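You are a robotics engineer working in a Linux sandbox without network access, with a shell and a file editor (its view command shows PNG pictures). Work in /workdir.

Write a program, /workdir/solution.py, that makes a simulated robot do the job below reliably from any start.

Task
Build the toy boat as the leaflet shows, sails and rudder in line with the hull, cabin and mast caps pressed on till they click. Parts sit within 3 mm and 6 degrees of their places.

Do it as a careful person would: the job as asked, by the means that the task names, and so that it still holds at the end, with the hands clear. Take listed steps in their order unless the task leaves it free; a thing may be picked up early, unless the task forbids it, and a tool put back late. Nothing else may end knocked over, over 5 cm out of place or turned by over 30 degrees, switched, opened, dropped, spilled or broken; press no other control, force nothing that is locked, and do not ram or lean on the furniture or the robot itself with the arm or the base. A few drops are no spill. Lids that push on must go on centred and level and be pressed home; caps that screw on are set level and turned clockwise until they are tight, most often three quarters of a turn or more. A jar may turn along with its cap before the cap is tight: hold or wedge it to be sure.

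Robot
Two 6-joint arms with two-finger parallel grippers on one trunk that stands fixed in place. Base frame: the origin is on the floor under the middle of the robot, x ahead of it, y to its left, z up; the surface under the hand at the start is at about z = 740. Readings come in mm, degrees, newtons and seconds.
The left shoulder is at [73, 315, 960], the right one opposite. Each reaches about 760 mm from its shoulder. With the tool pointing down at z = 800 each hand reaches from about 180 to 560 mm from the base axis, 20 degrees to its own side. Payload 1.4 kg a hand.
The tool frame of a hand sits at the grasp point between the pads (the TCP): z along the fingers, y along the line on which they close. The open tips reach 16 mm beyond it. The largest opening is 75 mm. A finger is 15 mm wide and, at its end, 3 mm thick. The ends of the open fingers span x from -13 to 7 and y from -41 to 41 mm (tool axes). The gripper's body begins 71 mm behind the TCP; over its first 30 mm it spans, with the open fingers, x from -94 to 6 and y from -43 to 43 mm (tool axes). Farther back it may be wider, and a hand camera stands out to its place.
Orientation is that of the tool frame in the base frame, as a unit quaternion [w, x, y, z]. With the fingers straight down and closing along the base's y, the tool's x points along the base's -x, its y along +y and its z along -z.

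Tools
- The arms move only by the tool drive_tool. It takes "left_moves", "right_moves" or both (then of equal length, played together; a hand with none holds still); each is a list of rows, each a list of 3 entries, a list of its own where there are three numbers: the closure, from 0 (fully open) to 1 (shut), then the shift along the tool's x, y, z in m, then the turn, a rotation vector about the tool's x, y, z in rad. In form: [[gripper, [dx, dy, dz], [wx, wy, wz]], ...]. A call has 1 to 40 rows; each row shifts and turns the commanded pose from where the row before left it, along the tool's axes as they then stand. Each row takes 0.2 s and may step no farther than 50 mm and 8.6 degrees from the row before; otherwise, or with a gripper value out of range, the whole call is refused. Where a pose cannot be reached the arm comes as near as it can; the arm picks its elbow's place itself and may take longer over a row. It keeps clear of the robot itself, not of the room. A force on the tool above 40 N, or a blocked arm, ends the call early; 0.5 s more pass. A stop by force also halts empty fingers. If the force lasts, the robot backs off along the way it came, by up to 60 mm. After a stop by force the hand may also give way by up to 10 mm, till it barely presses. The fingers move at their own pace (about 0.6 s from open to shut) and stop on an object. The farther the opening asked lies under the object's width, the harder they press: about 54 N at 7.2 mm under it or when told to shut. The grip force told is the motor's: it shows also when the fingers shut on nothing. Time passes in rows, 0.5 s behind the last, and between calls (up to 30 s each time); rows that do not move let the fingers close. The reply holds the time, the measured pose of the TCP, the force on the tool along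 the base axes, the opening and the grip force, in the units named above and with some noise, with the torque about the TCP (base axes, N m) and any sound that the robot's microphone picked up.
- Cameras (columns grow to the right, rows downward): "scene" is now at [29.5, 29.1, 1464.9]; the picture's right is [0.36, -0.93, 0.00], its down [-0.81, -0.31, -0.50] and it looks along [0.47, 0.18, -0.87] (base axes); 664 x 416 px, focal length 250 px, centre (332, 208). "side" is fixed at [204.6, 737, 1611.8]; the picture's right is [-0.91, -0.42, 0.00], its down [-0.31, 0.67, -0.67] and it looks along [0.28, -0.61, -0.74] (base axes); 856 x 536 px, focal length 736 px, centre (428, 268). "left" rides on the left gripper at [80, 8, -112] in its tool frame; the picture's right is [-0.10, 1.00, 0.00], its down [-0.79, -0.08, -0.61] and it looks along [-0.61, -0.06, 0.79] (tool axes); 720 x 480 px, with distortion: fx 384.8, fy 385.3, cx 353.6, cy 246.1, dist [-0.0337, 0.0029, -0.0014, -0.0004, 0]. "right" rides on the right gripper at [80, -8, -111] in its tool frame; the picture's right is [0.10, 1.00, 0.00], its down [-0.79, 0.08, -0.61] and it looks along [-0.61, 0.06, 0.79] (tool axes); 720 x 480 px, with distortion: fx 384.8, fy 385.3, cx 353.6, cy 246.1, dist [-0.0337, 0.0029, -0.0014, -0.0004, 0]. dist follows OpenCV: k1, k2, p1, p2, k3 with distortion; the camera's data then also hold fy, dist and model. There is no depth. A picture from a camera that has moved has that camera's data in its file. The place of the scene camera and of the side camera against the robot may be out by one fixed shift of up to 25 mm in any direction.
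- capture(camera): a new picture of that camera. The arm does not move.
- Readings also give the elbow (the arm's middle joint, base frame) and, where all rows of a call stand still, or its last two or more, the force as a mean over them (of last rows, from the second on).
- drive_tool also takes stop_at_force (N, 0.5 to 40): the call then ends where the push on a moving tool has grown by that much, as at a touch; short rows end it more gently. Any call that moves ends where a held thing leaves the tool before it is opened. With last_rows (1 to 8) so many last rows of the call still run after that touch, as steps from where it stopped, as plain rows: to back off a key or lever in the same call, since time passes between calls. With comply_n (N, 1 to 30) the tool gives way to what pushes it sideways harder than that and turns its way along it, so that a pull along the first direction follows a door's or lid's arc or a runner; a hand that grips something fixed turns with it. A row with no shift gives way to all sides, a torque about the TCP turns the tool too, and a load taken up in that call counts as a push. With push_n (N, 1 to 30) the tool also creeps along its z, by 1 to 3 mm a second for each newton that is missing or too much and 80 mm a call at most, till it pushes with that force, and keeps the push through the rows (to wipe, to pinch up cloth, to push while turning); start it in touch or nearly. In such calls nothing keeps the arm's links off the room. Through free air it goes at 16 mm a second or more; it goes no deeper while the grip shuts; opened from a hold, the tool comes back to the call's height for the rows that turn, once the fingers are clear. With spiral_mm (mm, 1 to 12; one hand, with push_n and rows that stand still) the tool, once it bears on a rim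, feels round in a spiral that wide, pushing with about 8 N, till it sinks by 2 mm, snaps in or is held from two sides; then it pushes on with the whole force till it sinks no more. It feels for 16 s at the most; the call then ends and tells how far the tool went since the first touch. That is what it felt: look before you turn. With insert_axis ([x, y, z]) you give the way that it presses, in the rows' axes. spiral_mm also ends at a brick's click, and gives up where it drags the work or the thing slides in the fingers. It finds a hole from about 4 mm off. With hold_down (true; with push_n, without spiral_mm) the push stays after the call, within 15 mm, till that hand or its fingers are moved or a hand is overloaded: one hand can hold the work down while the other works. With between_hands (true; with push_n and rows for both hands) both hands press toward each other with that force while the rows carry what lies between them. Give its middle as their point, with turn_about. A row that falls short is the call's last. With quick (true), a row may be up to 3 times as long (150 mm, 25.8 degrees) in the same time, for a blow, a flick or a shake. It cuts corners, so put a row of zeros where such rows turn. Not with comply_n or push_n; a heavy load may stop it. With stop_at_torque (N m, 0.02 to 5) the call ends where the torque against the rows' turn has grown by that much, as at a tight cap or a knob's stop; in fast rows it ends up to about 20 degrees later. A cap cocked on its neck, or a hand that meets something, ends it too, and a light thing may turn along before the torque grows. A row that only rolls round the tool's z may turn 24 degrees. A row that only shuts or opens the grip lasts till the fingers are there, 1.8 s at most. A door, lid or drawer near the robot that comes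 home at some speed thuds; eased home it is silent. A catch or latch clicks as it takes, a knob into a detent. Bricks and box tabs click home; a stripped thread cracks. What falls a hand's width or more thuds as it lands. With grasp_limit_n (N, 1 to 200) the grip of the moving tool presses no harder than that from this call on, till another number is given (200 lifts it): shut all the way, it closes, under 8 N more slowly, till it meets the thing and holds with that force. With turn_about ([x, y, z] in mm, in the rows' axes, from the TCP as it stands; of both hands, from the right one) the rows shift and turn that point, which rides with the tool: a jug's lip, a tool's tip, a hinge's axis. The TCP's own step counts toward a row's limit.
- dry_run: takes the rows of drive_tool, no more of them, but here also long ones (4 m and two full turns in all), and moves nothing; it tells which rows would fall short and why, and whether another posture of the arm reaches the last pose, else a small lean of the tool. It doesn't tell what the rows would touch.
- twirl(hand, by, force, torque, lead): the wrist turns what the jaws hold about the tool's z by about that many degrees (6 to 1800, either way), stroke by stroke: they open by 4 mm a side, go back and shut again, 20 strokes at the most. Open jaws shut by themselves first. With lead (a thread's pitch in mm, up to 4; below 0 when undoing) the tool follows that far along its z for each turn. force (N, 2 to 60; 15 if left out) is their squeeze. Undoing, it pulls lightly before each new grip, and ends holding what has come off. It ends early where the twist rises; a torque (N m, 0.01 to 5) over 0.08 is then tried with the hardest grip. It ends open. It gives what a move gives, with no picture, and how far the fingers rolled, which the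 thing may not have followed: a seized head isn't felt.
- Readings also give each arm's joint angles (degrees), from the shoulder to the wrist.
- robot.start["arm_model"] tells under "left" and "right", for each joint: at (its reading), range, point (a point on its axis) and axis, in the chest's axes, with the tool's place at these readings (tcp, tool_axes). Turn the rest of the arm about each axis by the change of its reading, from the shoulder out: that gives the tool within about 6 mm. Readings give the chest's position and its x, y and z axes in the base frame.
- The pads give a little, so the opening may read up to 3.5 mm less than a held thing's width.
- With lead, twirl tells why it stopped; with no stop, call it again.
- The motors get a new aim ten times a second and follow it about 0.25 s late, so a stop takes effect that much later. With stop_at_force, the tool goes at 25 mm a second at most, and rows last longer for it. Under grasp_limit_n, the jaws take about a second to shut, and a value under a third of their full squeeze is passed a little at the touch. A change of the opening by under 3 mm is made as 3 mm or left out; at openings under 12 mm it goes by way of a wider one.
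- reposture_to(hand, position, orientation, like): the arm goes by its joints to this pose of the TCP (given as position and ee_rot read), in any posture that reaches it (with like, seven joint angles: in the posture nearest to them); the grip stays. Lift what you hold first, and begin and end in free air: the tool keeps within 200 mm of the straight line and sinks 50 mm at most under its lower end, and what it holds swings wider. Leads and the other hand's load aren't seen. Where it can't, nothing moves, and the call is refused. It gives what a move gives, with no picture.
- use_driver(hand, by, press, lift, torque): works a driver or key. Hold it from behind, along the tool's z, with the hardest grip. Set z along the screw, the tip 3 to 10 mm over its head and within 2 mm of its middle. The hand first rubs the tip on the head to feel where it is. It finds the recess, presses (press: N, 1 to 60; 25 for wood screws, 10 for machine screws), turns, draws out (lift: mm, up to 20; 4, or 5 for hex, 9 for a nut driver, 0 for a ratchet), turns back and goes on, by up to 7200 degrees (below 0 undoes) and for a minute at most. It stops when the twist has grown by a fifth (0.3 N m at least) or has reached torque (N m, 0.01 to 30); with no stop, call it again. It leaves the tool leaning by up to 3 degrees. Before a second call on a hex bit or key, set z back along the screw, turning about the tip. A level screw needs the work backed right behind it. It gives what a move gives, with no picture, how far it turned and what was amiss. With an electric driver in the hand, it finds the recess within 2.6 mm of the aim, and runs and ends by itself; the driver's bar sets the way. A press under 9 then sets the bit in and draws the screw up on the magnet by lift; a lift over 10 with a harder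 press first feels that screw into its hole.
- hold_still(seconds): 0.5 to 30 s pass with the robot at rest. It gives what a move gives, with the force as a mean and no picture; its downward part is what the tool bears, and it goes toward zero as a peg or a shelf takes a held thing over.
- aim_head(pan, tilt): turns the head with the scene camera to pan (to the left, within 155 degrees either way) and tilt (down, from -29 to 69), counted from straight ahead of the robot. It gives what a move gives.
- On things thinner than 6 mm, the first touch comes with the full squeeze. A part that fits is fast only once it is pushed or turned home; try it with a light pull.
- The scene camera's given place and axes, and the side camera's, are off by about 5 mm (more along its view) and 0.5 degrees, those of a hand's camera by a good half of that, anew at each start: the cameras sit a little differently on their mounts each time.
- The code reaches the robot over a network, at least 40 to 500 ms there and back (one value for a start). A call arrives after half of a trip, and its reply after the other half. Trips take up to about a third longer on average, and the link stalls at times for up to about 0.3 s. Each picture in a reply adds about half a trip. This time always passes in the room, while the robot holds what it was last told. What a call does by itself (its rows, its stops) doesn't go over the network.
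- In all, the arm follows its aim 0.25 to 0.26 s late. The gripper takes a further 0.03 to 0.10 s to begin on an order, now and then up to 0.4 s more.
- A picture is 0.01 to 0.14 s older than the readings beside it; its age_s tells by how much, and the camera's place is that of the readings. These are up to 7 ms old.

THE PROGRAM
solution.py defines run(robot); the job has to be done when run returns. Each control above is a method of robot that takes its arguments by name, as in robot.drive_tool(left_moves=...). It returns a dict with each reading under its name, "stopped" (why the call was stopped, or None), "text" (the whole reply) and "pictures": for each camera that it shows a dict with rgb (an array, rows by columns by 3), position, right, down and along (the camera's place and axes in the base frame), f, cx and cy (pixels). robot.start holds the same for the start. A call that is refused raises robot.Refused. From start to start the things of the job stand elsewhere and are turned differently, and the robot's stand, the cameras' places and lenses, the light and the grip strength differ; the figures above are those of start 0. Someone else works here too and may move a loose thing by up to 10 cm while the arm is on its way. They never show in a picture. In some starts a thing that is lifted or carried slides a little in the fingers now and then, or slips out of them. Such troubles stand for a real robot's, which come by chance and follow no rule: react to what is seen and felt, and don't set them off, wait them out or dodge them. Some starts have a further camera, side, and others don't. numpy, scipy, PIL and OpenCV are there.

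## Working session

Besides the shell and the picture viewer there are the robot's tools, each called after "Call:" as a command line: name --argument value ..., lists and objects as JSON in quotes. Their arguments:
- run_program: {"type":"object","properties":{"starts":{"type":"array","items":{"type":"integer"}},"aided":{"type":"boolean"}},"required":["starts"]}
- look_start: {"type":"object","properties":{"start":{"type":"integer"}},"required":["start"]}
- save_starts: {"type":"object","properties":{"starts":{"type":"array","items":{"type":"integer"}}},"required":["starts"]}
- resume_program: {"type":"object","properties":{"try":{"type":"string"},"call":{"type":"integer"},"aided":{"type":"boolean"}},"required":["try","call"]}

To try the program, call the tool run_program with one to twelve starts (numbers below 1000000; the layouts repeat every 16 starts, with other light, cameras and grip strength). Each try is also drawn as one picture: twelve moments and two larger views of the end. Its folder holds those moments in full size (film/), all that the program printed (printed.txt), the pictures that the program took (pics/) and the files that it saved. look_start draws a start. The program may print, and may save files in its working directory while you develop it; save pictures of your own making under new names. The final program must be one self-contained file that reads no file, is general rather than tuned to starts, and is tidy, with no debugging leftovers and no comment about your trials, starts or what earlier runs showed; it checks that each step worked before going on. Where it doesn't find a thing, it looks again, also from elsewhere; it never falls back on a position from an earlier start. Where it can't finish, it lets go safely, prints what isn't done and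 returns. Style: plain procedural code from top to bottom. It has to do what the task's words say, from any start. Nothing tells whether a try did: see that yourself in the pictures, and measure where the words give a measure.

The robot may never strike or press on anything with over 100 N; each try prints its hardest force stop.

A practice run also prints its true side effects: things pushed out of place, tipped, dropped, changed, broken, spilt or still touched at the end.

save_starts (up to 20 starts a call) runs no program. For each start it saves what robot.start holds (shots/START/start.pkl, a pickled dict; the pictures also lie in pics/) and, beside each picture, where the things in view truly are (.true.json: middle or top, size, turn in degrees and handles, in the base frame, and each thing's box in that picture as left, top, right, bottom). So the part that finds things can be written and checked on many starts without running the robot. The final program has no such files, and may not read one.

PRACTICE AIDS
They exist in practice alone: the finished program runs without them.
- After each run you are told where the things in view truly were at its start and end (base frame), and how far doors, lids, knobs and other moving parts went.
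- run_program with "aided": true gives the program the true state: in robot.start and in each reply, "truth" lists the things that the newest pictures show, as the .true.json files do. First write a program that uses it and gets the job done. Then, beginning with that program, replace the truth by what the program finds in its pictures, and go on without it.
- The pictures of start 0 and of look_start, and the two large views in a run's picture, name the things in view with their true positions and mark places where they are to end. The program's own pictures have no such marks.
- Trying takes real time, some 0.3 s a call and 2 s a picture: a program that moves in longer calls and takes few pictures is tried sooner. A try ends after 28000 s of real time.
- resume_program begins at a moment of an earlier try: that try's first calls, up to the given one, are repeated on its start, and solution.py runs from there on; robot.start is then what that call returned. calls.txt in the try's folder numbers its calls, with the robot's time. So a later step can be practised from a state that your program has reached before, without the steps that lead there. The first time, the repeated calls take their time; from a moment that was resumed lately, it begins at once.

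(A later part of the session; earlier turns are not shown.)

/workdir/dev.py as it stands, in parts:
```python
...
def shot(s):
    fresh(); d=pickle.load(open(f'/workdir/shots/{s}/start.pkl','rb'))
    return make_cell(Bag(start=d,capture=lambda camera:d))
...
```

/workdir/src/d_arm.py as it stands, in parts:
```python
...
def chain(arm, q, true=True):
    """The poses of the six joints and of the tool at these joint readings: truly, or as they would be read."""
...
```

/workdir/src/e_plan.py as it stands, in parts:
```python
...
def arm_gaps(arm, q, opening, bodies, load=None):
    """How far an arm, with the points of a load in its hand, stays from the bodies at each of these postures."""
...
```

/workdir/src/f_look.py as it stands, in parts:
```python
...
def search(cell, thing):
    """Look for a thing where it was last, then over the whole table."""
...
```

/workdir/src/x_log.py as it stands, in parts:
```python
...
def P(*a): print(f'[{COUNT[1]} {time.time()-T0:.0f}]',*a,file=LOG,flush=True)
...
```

```bash
cd /workdir && export OPENBLAS_NUM_THREADS=1 && cat > t_dry.py <<'E'
from dev import *
import collections
data=pickle.load(open(glob.glob('runs/030*/dry.pkl')[0],'rb')); cell=shot(0)
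print(len(data),collections.Counter(re.sub(r'[-\d.]+','',t)[:150] for _,_,t in data).most_common(8))
print([t for _,_,t in data if 'every' not in t][:2])
for name,qs,t in data:
    m=re.search(r"row (\d+): the arm would meet",t)
    if m:
        arm=cell.arms[name=='right']; q=qs[int(m[1])]; P=chain(arm,q,False)
        s=np.array([1,arm.side,1]); print(name[0],m[1],q.round(),'elbow',(P[2,:3,3]*s).round(),'wrist',(P[3,:3,3]*s).round(),'w2',(P[4,:3,3]*s).round(),'tcp',(P[6,:3,3]*s).round(),'gap',arm_gaps(arm,q[None],75,[cell.room]).round()[0])
E
python t_dry.py | cut -c1-330 | head -70
```

```text
260 [('every row is in reach', 204), ("right hand would fall short: row ,  (row : the arm would meet the robot's body; short by  mm and  degrees; no clear posture reaches the last pose from", 10), ("right hand would fall short: row  (row : the arm would meet the robot's body; short by  mm and  degrees; no clear posture reaches t
["right hand would fall short: row 35, 36, 37, 38, 39, 40 (row 35: the arm would meet the robot's body; short by 15.0 mm and 2.0 degrees; no clear posture reaches the last pose from here)", "right hand would fall short: row 36, 37, 38, 39, 40 (row 36: the arm would meet the robot's body; short by 3.0 mm and 1.0 degrees; no clear
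r 35 [ 61.   6. 129.  39.  95.  37.] elbow [  83.  259. 1223.] wrist [ 189.   71. 1092.] w2 [ 193.   64. 1019.] tcp [175.  71. 848.] gap [-36.  91.]
r 36 [ 57.  -1. 143.   6.  81. -12.] elbow [  67.  289. 1224.] wrist [ 176.  123. 1068.] w2 [ 197.   90. 1005.] tcp [212.  38. 842.] gap [-37.  84.]
r 37 [ 65.  41.  83.  57.  57. -85.] elbow [ 142.  124. 1158.] wrist [ 242.  -91. 1071.] w2 [242. -90. 997.] tcp [ 192. -108.  833.] gap [-24.  74.]
l 26 [ 48. -14. 141.  51.  92. -32.] elbow [  30.  333. 1216.] wrist [ 186.  162. 1115.] w2 [ 187.  161. 1041.] tcp [186. 205. 875.] gap [-37. 117.]
r 36 [ 69.  24. 107.  28.  76. -30.] elbow [ 106.  179. 1200.] wrist [ 185.  -30. 1084.] w2 [ 194.  -54. 1014.] tcp [185. -82. 845.] gap [-42.  87.]
r 37 [ 24. -31. 146.  63. 106.  78.] elbow [ -48.  348. 1185.] wrist [ 179.  247. 1137.] w2 [ 182.  246. 1063.] tcp [181. 250. 891.] gap [-34. 133.]
r 35 [ 61.   3. 133.  30.  96.  21.] elbow [  77.  269. 1224.] wrist [ 180.   83. 1087.] w2 [ 189.   68. 1015.] tcp [189.  68. 843.] gap [-37.  86.]
r 26 [ -7. -28. 140.  57.  95.  19.] elbow [ -44.  288. 1193.] wrist [ 204.  317. 1159.] w2 [ 220.  318. 1087.] tcp [214. 317. 915.] gap [  8. 157.]
r 39 [ 53.  25. 119.  22.  42. -70.] elbow [ 140.  196. 1199.] wrist [ 257.   43. 1037.] w2 [268.  29. 965.] tcp [204. -45. 824.] gap [-12.  68.]
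r 36 [ 49.  12. 135.  34.  84.  75.] elbow [ 108.  245. 1219.] wrist [ 231.  105. 1048.] w2 [231. 105. 974.] tcp [180.  74. 813.] gap [-24.  55.]
r 32 [ 73. -33. 141.  68.  88. -46.] elbow [  24.  418. 1181.] wrist [  97.  178. 1161.] w2 [  99.  174. 1087.] tcp [116. 200. 918.] gap [-29. 161.]
r 38 [ 63.  17. 145. -33.  94.   3.] elbow [ 103.  215. 1213.] wrist [ 164.   93. 1001.] w2 [190.  41. 956.] tcp [245. -49. 819.] gap [-40.  65.]
r 40 [ 98.   4.  76.  59. 137.  41.] elbow [  54.  260. 1223.] wrist [  22.   30. 1322.] w2 [  16.  -17. 1265.] tcp [ 108.  -91. 1140.] gap [-106.  370.]
r 39 [ 68.  43.  86.  55.  92. -24.] elbow [ 133.  115. 1154.] wrist [ 217.  -97. 1048.] w2 [216. -93. 974.] tcp [219. -38. 811.] gap [-20.  54.]
r 40 [ 72.  18. 108.  52. 104.  81.] elbow [  91.  205. 1212.] wrist [ 165.  -17. 1118.] w2 [ 166.  -20. 1044.] tcp [163. -20. 872.] gap [-70. 114.]
l 30 [ 55.   5. 134.  44.  93. -23.] elbow [  85.  264. 1223.] wrist [ 203.   95. 1078.] w2 [ 201.   98. 1004.] tcp [195. 153. 841.] gap [-40.  83.]
r 37 [ 54.  11. 154. -37.  74. -11.] elbow [ 101.  243. 1219.] wrist [172. 144. 998.] w2 [206.  96. 953.] tcp [233.  -9. 819.] gap [-22.  61.]
r 37 [ 75.  21. 118.  14. 108.  30.] elbow [  89.  188. 1206.] wrist [ 142.  -11. 1061.] w2 [151. -44. 995.] tcp [191. -75. 831.] gap [-65.  73.]
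r 35 [ 69.  18. 116.  43.  84. -72.] elbow [  97.  204. 1211.] wrist [ 175.    2. 1081.] w2 [ 176.   -1. 1007.] tcp [197.  16. 837.] gap [-43.  80.]
r 38 [ 97.   3.  95.  70. 134.  68.] elbow [  56.  268. 1224.] wrist [  26.   19. 1252.] w2 [  24.    2. 1180.] tcp [ 107.  -25. 1032.] gap [-99. 275.]
r 39 [ 54. -18. 156.  32. 117.  67.] elbow [  25.  349. 1212.] wrist [ 147.  181. 1069.] w2 [154. 170. 996.] tcp [192. 183. 828.] gap [-58.  71.]
r 26 [-27. -34. 136.  71.  90.   0.] elbow [ -54.  241. 1178.] wrist [ 170.  357. 1189.] w2 [ 179.  362. 1116.] tcp [160. 352. 945.] gap [ -2. 188.]
r 33 [ 14. -27. 142.  55.  94.  21.] elbow [ -37.  324. 1195.] wrist [ 203.  265. 1148.] w2 [ 217.  262. 1075.] tcp [208. 261. 903.] gap [ 12. 146.]
r 33 [ 59. -30. 141.  69.  77. -80.] elbow [   2.  398. 1188.] wrist [ 129.  183. 1156.] w2 [ 129.  182. 1082.] tcp [129. 191. 910.] gap [-36. 151.]
l 40 [ 43. -24. 145.  37.  89.  -2.] elbow [  -4.  360. 1201.] wrist [ 172.  195. 1127.] w2 [ 192.  176. 1058.] tcp [208. 160. 887.] gap [-14. 130.]
r 40 [ 35.   1. 162. -20.  43. -45.] elbow [  80.  286. 1224.] wrist [ 186.  213. 1007.] w2 [222. 187. 947.] tcp [210.  73. 820.] gap [-20.  54.]
r 40 [ -8. -27. 150.  53.  88. -29.] elbow [ -40.  286. 1195.] wrist [ 197.  320. 1114.] w2 [ 202.  321. 1040.] tcp [174. 331. 871.] gap [-26. 114.]
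r 34 [ 32. -12. 144.  47.  92.  84.] elbow [  30.  319. 1218.] wrist [ 218.  200. 1100.] w2 [ 219.  199. 1026.] tcp [198. 169. 858.] gap [-27. 101.]
r 36 [ 73.  32.  90.  55.  89. -28.] elbow [ 108.  146. 1183.] wrist [ 178.  -83. 1102.] w2 [ 179.  -86. 1028.] tcp [187. -53. 859.] gap [-39. 102.]
l 38 [68. 32. 97. 53. 85. 64.] elbow [ 121.  152. 1183.] wrist [ 208.  -59. 1075.] w2 [ 207.  -57. 1001.] tcp [147. -56. 840.] gap [-44.  83.]
r 39 [67. 38. 89. 61. 90. -1.] elbow [ 131.  130. 1167.] wrist [ 220.  -83. 1065.] w2 [216. -73. 992.] tcp [191. -10. 834.] gap [-39.  77.]
r 40 [ 96.   8.  98.  77.  95. -58.] elbow [  53.  241. 1221.] wrist [  25.   -9. 1208.] w2 [  26.   -4. 1134.] tcp [ 82.  22. 974.] gap [-101.  217.]
r 35 [ 71.  34.  91.  43.  81. -34.] elbow [ 115.  141. 1179.] wrist [ 193.  -81. 1087.] w2 [ 198.  -95. 1015.] tcp [196. -94. 843.] gap [-34.  85.]
r 33 [ 38. -32. 140.  71.  91. -59.] elbow [ -34.  374. 1184.] wrist [ 164.  219. 1166.] w2 [ 166.  218. 1092.] tcp [176. 261. 925.] gap [-22. 168.]
r 40 [ 66. -16. 145.  43. 114.  71.] elbow [  39.  348. 1214.] wrist [ 131.  140. 1104.] w2 [ 135.  131. 1031.] tcp [165. 135. 862.] gap [-37. 104.]
r 39 [ 14. -56. 164.  52.  50. -60.] elbow [-132.  348. 1109.] wrist [ 112.  287. 1088.] w2 [ 136.  281. 1018.] tcp [145. 199. 867.] gap [-70. 111.]
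r 34 [ 65.  22. 141. -31. 110.  13.] elbow [ 111.  192. 1204.] wrist [167.  74. 988.] w2 [190.  24. 939.] tcp [272. -38. 801.] gap [-44.  44.]
l 38 [ 58.  22. 121.  12. 119.  44.] elbow [ 122.  199. 1205.] wrist [ 224.   33. 1044.] w2 [241.   6. 977.] tcp [306.   1. 818.] gap [-33.  61.]
r 40 [ 59.  19. 122.  31.  83. -43.] elbow [ 116.  207. 1209.] wrist [ 218.   38. 1053.] w2 [223.  29. 980.] tcp [226.  42. 808.] gap [-13.  51.]
r 39 [ 48.  10. 137.  34.  87.  73.] elbow [ 103.  252. 1220.] wrist [ 226.  115. 1049.] w2 [225. 115. 975.] tcp [179.  92. 811.] gap [-25.  54.]
r 31 [ 62. -12. 149.  16. 103.  19.] elbow [  43.  331. 1218.] wrist [ 144.  145. 1081.] w2 [ 160.  116. 1015.] tcp [198.  94. 848.] gap [-42.  90.]
r 39 [ 94.  45.  70.  72. 138.  98.] elbow [  46.   92. 1145.] wrist [  28. -154. 1095.] w2 [  29. -144. 1021.] tcp [ 124. -138.  878.] gap [-109.  122.]
r 37 [68. 36. 86. 58. 90. -0.] elbow [ 126.  136. 1172.] wrist [ 215.  -86. 1091.] w2 [ 214.  -85. 1017.] tcp [197. -41. 851.] gap [-33.  95.]
r 40 [ 57.  -6. 152. -11. 115.  23.] elbow [  57.  305. 1223.] wrist [ 156.  150. 1051.] w2 [184. 106. 998.] tcp [275.  67. 857.] gap [-62. 102.]
r 37 [ 74.  18. 106.  55. 102.  85.] elbow [  89.  201. 1210.] wrist [ 156.  -25. 1121.] w2 [ 156.  -26. 1047.] tcp [147. -25. 875.] gap [-72. 117.]
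r 39 [ 37. -24. 147.  51.  98.  55.] elbow [  -9.  351. 1202.] wrist [ 182.  210. 1118.] w2 [ 188.  205. 1044.] tcp [173. 200. 873.] gap [-27. 116.]
r 28 [ 38. -19. 147.  43.  82. -35.] elbow [   9.  340. 1210.] wrist [ 191.  199. 1107.] w2 [ 200.  191. 1034.] tcp [195. 198. 862.] gap [-35. 104.]
r 37 [ 46.  -5. 153. -11. 114.  21.] elbow [  58.  302. 1223.] wrist [ 183.  171. 1047.] w2 [218. 134. 993.] tcp [310. 114. 850.] gap [-31.  93.]
r 35 [ 63.  26. 113.  33. 138.  71.] elbow [ 121.  178. 1197.] wrist [ 214.   -7. 1053.] w2 [218. -16. 979.] tcp [307.  23. 837.] gap [-34.  78.]
r 31 [ 37. -27. 149.  53.  93.  39.] elbow [ -21.  361. 1194.] wrist [ 171.  216. 1117.] w2 [ 176.  213. 1043.] tcp [149. 210. 873.] gap [-36. 115.]
r 39 [ 61.   2. 142.   9.  96.  12.] elbow [  75.  273. 1224.] wrist [ 167.  106. 1059.] w2 [183.  77. 992.] tcp [208.  49. 825.] gap [-60.  67.]
r 35 [ 46.  -8. 138.  52.  87.  41.] elbow [  47.  313. 1221.] wrist [ 205.  150. 1111.] w2 [ 203.  151. 1037.] tcp [150. 152. 873.] gap [-35. 115.]
r 40 [ 97.   2. 103.  74.  90. -99.] elbow [  56.  269. 1224.] wrist [  23.   19. 1215.] w2 [  23.   19. 1141.] tcp [ 65.   7. 975.] gap [-100.  218.]
r 39 [ 50.  -4. 135.  53. 102. 110.] elbow [  61.  298. 1223.] wrist [ 205.  127. 1107.] w2 [ 201.  132. 1033.] tcp [198. 128. 861.] gap [-32. 103.]
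l 40 [ 36. -11. 148.  49. 107. 108.] elbow [  36.  318. 1219.] wrist [ 206.  193. 1082.] w2 [ 200.  197. 1008.] tcp [203. 205. 836.] gap [-36.  79.]
r 38 [69. 47. 78. 55. 90. 20.] elbow [ 135.  102. 1141.] wrist [ 219. -118. 1051.] w2 [ 219. -118.  977.] tcp [189. -84. 810.] gap [-35.  54.]
```

```bash
cd /workdir && wc -l src/*.py && cat build.sh mk.sh sub.py && cat src/a_geom.py src/b_shapes.py
```

```text
   140 src/a_geom.py
    85 src/b_shapes.py
   312 src/c_fit.py
   153 src/d_arm.py
   197 src/e_plan.py
   329 src/f_look.py
   319 src/g_hand.py
   267 src/h_job.py
    75 src/x_log.py
    45 src/x_probe1.py
     5 src/x_probe2.py
    29 src/x_probe3.py
    27 src/x_probe4.py
    16 src/x_probe5.py
    25 src/x_run.py
    68 src/xlib.py
  2092 total
#!/bin/bash
# build.sh [extra files]: solution.py from the sources, with dev files behind
cd /workdir; : > solution.py
for f in src/[a-h]_*.py "$@"; do cat $f >> solution.py; printf '\n\n' >> solution.py; done
python - <<'P'
s=open('/workdir/solution.py').read().rstrip()+'\n'; open('/workdir/solution.py','w').write(s); compile(s,'solution.py','exec')
P
#!/bin/bash
# mk.sh [state-file] [upto] [runner]
cd /workdir; echo "RESUME='${1:+$(realpath $1)}'; UPTO=${2:-99}" > /tmp/cfg.py; ./build.sh /tmp/cfg.py src/x_log.py ${3:-src/x_run.py}
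def sub(f,a,b,n=1):
    f='/workdir/src/'+[x for x in __import__('os').listdir('/workdir/src') if x.startswith(f)][0]
    s=open(f).read(); assert a in s,(f,a); open(f,'w').write(s.replace(a,b) if n==0 else s.replace(a,b,n))
def between(f,a,b,new):
    f='/workdir/src/'+[x for x in __import__('os').listdir('/workdir/src') if x.startswith(f)][0]
    s=open(f).read(); i=s.index(a); j=s.index(b,i+1) if b else len(s); open(f,'w').write(s[:i]+new+s[j:])
import re

import cv2
import numpy as np
from scipy.spatial.transform import Rotation


class Bag:
    """A plain record."""

    def __init__(self, **fields):
        self.__dict__.update(fields)


class Trouble(Exception):
    """A step could not be done."""


# ---------------------------------------------------------------- poses (4 x 4, in mm)

UP = np.array([0.0, 0.0, 1.0])


def unit(v):
    v = np.asarray(v, float)
    return v / np.maximum(np.linalg.norm(v, axis=-1, keepdims=True), 1e-9)


def pose(p=(0, 0, 0), R=np.eye(3)):
    T = np.tile(np.eye(4), np.broadcast_shapes(np.shape(p)[:-1], np.shape(R)[:-2]) + (1, 1))
    T[..., :3, 3], T[..., :3, :3] = p, R
    return T


def rot(vector):
    """Rotation matrix of a rotation vector in degrees."""
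    return Rotation.from_rotvec(np.radians(vector).reshape(-1, 3)).as_matrix().reshape(np.shape(vector) + (3,))


def rotvec(R):
    return np.degrees(Rotation.from_matrix(R[..., :3, :3]).as_rotvec())


def placed(x, y, z, yaw=0.0):
    return pose((x, y, z), rot((0, 0, yaw)))


def spun(angles):
    return pose(R=rot(np.multiply.outer(angles, UP)))


def inv(T):
    return np.linalg.inv(T)


def apply(T, points):
    """Points carried by a pose, or a set of points carried by each of many poses."""
    return np.asarray(points, float) @ T[..., :3, :3].swapaxes(-1, -2) + (T[:3, 3] if T.ndim == 2 else T[..., None, :3, 3])


def twist(d):
    d = np.asarray(d, float)
    return pose(d[..., :3], rot(d[..., 3:]))


def untwist(T):
    return np.concatenate([T[..., :3, 3], rotvec(T)], -1)


def yaw_of(T):
    return np.degrees(np.arctan2(T[1, 0] - T[0, 1], T[0, 0] + T[1, 1]))


def tilt_of(T):
    return np.degrees(np.arccos(np.clip(T[2, 2], -1, 1)))


def wrap(angle, period=360.0):
    return (angle + period / 2) % period - period / 2


def grid(*axes):
    return np.stack(np.meshgrid(*axes, indexing="ij"), -1).reshape(-1, len(axes)).astype(float)


def span(limit, step):
    return np.arange(-int(limit / step), int(limit / step) + 1) * step


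# ---------------------------------------------------------------- shapes, made of convex solids


def loft(paint, rings, weight=1.0):
    """A convex solid through rings of corners. weight tells how far its outline is trusted."""
    rings = np.asarray(rings, float)
    m, k = rings.shape[:2]
    index = np.arange(m * k).reshape(m, k)
    after = np.roll(index, -1, 1)
    v = rings.reshape(-1, 3)
    quads = np.stack([index[:-1], after[:-1], after[1:], index[1:]], -1).reshape(-1, 4)
    ends = [np.cross(r - r.mean(0), np.roll(r, -1, 0) - r.mean(0)).sum(0) for r in rings[[0, -1]]]
    normal = unit(np.vstack([np.cross(v[quads[:, 2]] - v[quads[:, 0]], v[quads[:, 3]] - v[quads[:, 1]])] + ends))
    centre = np.vstack([v[quads].mean(1), rings[0].mean(0), rings[-1].mean(0)])
    normal *= np.sign(((centre - v.mean(0)) * normal).sum(1))[:, None]
    n = len(quads)
    side = np.arange(n).reshape(m - 1, k)
    around = np.stack([index, after, np.vstack([np.full(k, n), side]), np.vstack([side, np.full(k, n + 1)])], -1)
    along = np.stack([index[:-1], index[1:], side, np.roll(side, 1, 1)], -1)
    return Bag(paint=paint, weight=weight, v=v, normal=normal, offset=(normal * centre).sum(1),
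               reach=(v @ normal.T).max(0), edges=np.vstack([around.reshape(-1, 4), along.reshape(-1, 4)]),
               centre=v.mean(0), radius=np.linalg.norm(v - v.mean(0), axis=1).max())


def turned(paint, profile, x=0.0, y=0.0, weight=1.0, sides=24):
    """An upright round solid; profile lists (radius, height)."""
    a = np.arange(sides) * 2 * np.pi / sides
    grow = 2 / (1 + np.cos(np.pi / sides))
    return loft(paint, [np.c_[x + grow * r * np.cos(a), y + grow * r * np.sin(a), np.full(sides, z)]
                        for r, z in profile], weight)


def hole(radius, z, x=0.0, y=0.0, paint="dark", weight=1.0):
    return turned(paint, [(radius, z - 0.01), (radius, z + 0.02)], x, y, weight)


def plate(paint, outline, half, weight=1.0):
    """A solid with this (x, z) outline that spans y from -half to half."""
    return loft(paint, [[(x, y, z) for x, z in outline] for y in (-half, half)], weight)


def box(paint, x0, x1, half, z0, z1, weight=1.0):
    return plate(paint, [(x0, z0), (x1, z0), (x1, z1), (x0, z1)], half, weight)


def rod(paint, a, b, radius, weight=1.0):
    """A round bar between two (x, z) points."""
    a, b = np.array([a[0], 0.0, a[1]]), np.array([b[0], 0.0, b[1]])
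    t = np.arange(12)[:, None] * np.pi / 6
    ring = radius * (np.cos(t) * [0, 1, 0] + np.sin(t) * np.cross(unit(b - a), [0, 1, 0]))
    return loft(paint, [a + ring, b + ring], weight)
TONES = {  # mean brightness, red-green, green-blue; spread of brightness, of saturation, of hue
    "table": (0.0, 0.005, 0.005, 0.4, 0.025, 0.015),
    "dark": (-1.35, 0.08, 0.06, 0.55, 0.1, 0.06),
    "finger": (-1.0, 0.015, 0.015, 0.55, 0.03, 0.02),
    "wood": (0.0, 0.092, 0.122, 0.42, 0.04, 0.02),
    "brass": (-0.45, 0.13, 0.23, 0.5, 0.085, 0.055),
    "blue": (-1.0, -0.062, -0.135, 0.45, 0.07, 0.035),
    "keel": (-1.2, 0.26, 0.012, 0.45, 0.08, 0.03),
    "mast": (-0.55, 0.19, 0.148, 0.35, 0.04, 0.024),
    "rudder": (-0.75, 0.2, 0.12, 0.48, 0.055, 0.024),
    "white": (0.15, 0.023, 0.038, 0.35, 0.025, 0.014),
    "red": (-0.7, 0.46, 0.035, 0.35, 0.08, 0.03),
    "green": (-0.38, -0.15, 0.12, 0.38, 0.07, 0.03),
    "orange": (-0.15, 0.28, 0.14, 0.48, 0.085, 0.035),
    "yellow": (-0.1, 0.094, 0.28, 0.42, 0.06, 0.03),
}
PAINT = {name: i for i, name in enumerate(TONES)}
TONE_MEAN = np.array([t[:3] for t in TONES.values()])
TONE_WHITEN = np.array([rot((np.degrees(np.arctan2(t[2], t[1])), 0, 0)) / t[3:] for t in TONES.values()])

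TABLE, DECK, SOCKET_TOP = 740.0, 40.0, 66.0
RUDDER_X, BOLLARD_X, AFT_X, WELL_X, FORE_X = -137.0, -82.0, -35.0, 20.0, 75.0


def hull_shape():
    half = np.array([(-150, 32), (-120, 39), (-70, 44.5), (-10, 46), (40, 43.5), (80, 36), (115, 23), (150, 2.2)])
    xy = np.vstack([half, half[::-1] * [1, -1]])

    def ring(z, stern=-150, bow=150, beam=1.0):
        return np.c_[stern + (xy[:, 0] + 150) / 300 * (bow - stern), xy[:, 1] * beam, np.full(len(xy), z)]

    waterline = ring(12, -147, 134, 0.88)
    shape = [loft("wood", [ring(DECK - 4), ring(DECK)]), loft("blue", [waterline, ring(DECK - 4)], 0.2),
             loft("keel", [ring(0, -146, 124, 0.74), waterline], 0.2), hole(3.3, DECK, RUDDER_X),
             turned("brass", [(4.95, DECK), (4.95, 57.5), (4.1, 58.3)], BOLLARD_X)]
    for x in (AFT_X, FORE_X):
        shape += [turned("brass", [(9.95, DECK), (9.95, SOCKET_TOP - 0.8), (9.1, SOCKET_TOP)], x),
                  hole(5.25, SOCKET_TOP, x)]
    shape += [box("wood", WELL_X + x - 2, WELL_X + x + 2, 17, DECK, DECK + 5.5, 0) for x in (-20, 20)]
    return shape + [hole(12.5, DECK, WELL_X, paint="blue", weight=0.3)]


HULL = hull_shape()
BLOCK_TOP = 38.0
BLOCK = [box("wood", -78.2, 78.2, 72.6, 0, BLOCK_TOP)]
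BALLAST = [turned("brass", [(11, 0), (11.8, 0.8), (11.8, 32), (11, 32.8)])]
CAP = [turned("yellow", [(9, 0), (9, 14.9), (6.6, 18.7), (4, 20)]), turned("dark", [(3.2, -0.02), (3.2, 0)])]
RING = [turned("orange", [(13.4 + 7.4 * np.cos(a), 7.4 + 7.4 * np.sin(a)) for a in np.radians(range(-90, 91, 30))])]
MAST = [turned("mast", [(4.85, 0), (4.85, 140.4)]), turned("brass", [(2.9, 140.4), (2.9, 149), (2, 150)])]
RUDDER = [box("rudder", -39, 11, 5.8, 0, 15.4), rod("rudder", (11, 10.3), (29, 10.3), 3.1),
          plate("rudder", [(-20, 0), (-38, 0), (-46, -34), (-22, -34)], 2.2),
          turned("brass", [(2, -20), (2.9, -19), (2.9, 0)])]
CABIN = [box("white", -25, 25, 20.7, 0, 17.3),
         loft("green", [[(x * (25.7 - e), y * (21.5 - e), z) for x, y in ((-1, -1), (1, -1), (1, 1), (-1, 1))]
                        for e, z in ((0, 17.3), (0, 20.6), (1.2, 21.8))])]
CABIN += [plate("dark", [(x + 3.7 * np.cos(a), 9.2 + 3.7 * np.sin(a)) for a in np.radians(range(0, 360, 30))], 21.1, 0.5)
          for x in (-13, 0, 13)]


def sail_shape(paint):
    return [turned("wood", [(8.1, 0), (8.1, 107.2), (7.3, 108)]), hole(5.45, 108), rod("wood", (-7, 4), (-90, 4), 2.3),
            rod("wood", (-7, 89.7), (-53, 106.9), 2.1), plate(paint, [(-7, 4), (-89, 4), (-51.4, 106.3), (-7, 89.7)], 0.5)]


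def finger_shape(sign, carries_bar):
    """One finger in the tool's axes, with its pad in the plane y = 0."""
    cuts = [(16.5, 5.7, -4.8, 0.1, 2.8), (3.9, 5.8, -16.9, 0.1, 5.1), (-8, 5.9, -27, 0.7, 7.2), (-45.7, 6.2, -61.4, 3.1, 21.9),
            (-66, 6.2, -80, 3.1, 21.9)]
    rings = [[(near, sign * inner, z), (near, sign * outer, z), (far, sign * max(inner + 1, 1.4 + 0.3 * outer), z),
              (far, sign * inner, z)] for z, near, far, inner, outer in cuts]
    shape = [loft("finger", rings[i:i + 2], float(i < 3)) for i in range(4)]
    if carries_bar:
        shape.append(loft("finger", [[(7, -sign * 36, z), (7, sign * 22, z), (-20, sign * 22, z), (-20, -sign * 36, z)]
                                     for z in (-58, -72)], 0))
    return shape


PALM = [box("finger", -94, 7, 43, -101, -69, 0), turned("finger", [(34, -200), (34, -101)], -44, weight=0, sides=8)]
CAMERA = [plate("finger", [(90.3, -103.6), (69.7, -119.4), (84.3, -138.4), (104.9, -122.6)], 22, 0),
          box("finger", -10, 75, 13, -133, -118, 0)]
WRIST = [box("finger", -42, 42, 46, -105, 42, 0)]
FOREARM = [plate("white", [(-45, -45), (40, -45), (245, 20), (245, 102), (20, 102), (-45, 45)], 48, 0)]
UPPER_ARM = [box("white", -48, 48, 55, -110, 264, 0)]
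ROOM = [box("table", 738, 1500, 1500, TABLE, 2000, 0), box("table", -500, 175, 1500, 0, 930, 0),
        box("table", -100, 95, 95, 0, 1600, 0)]
```

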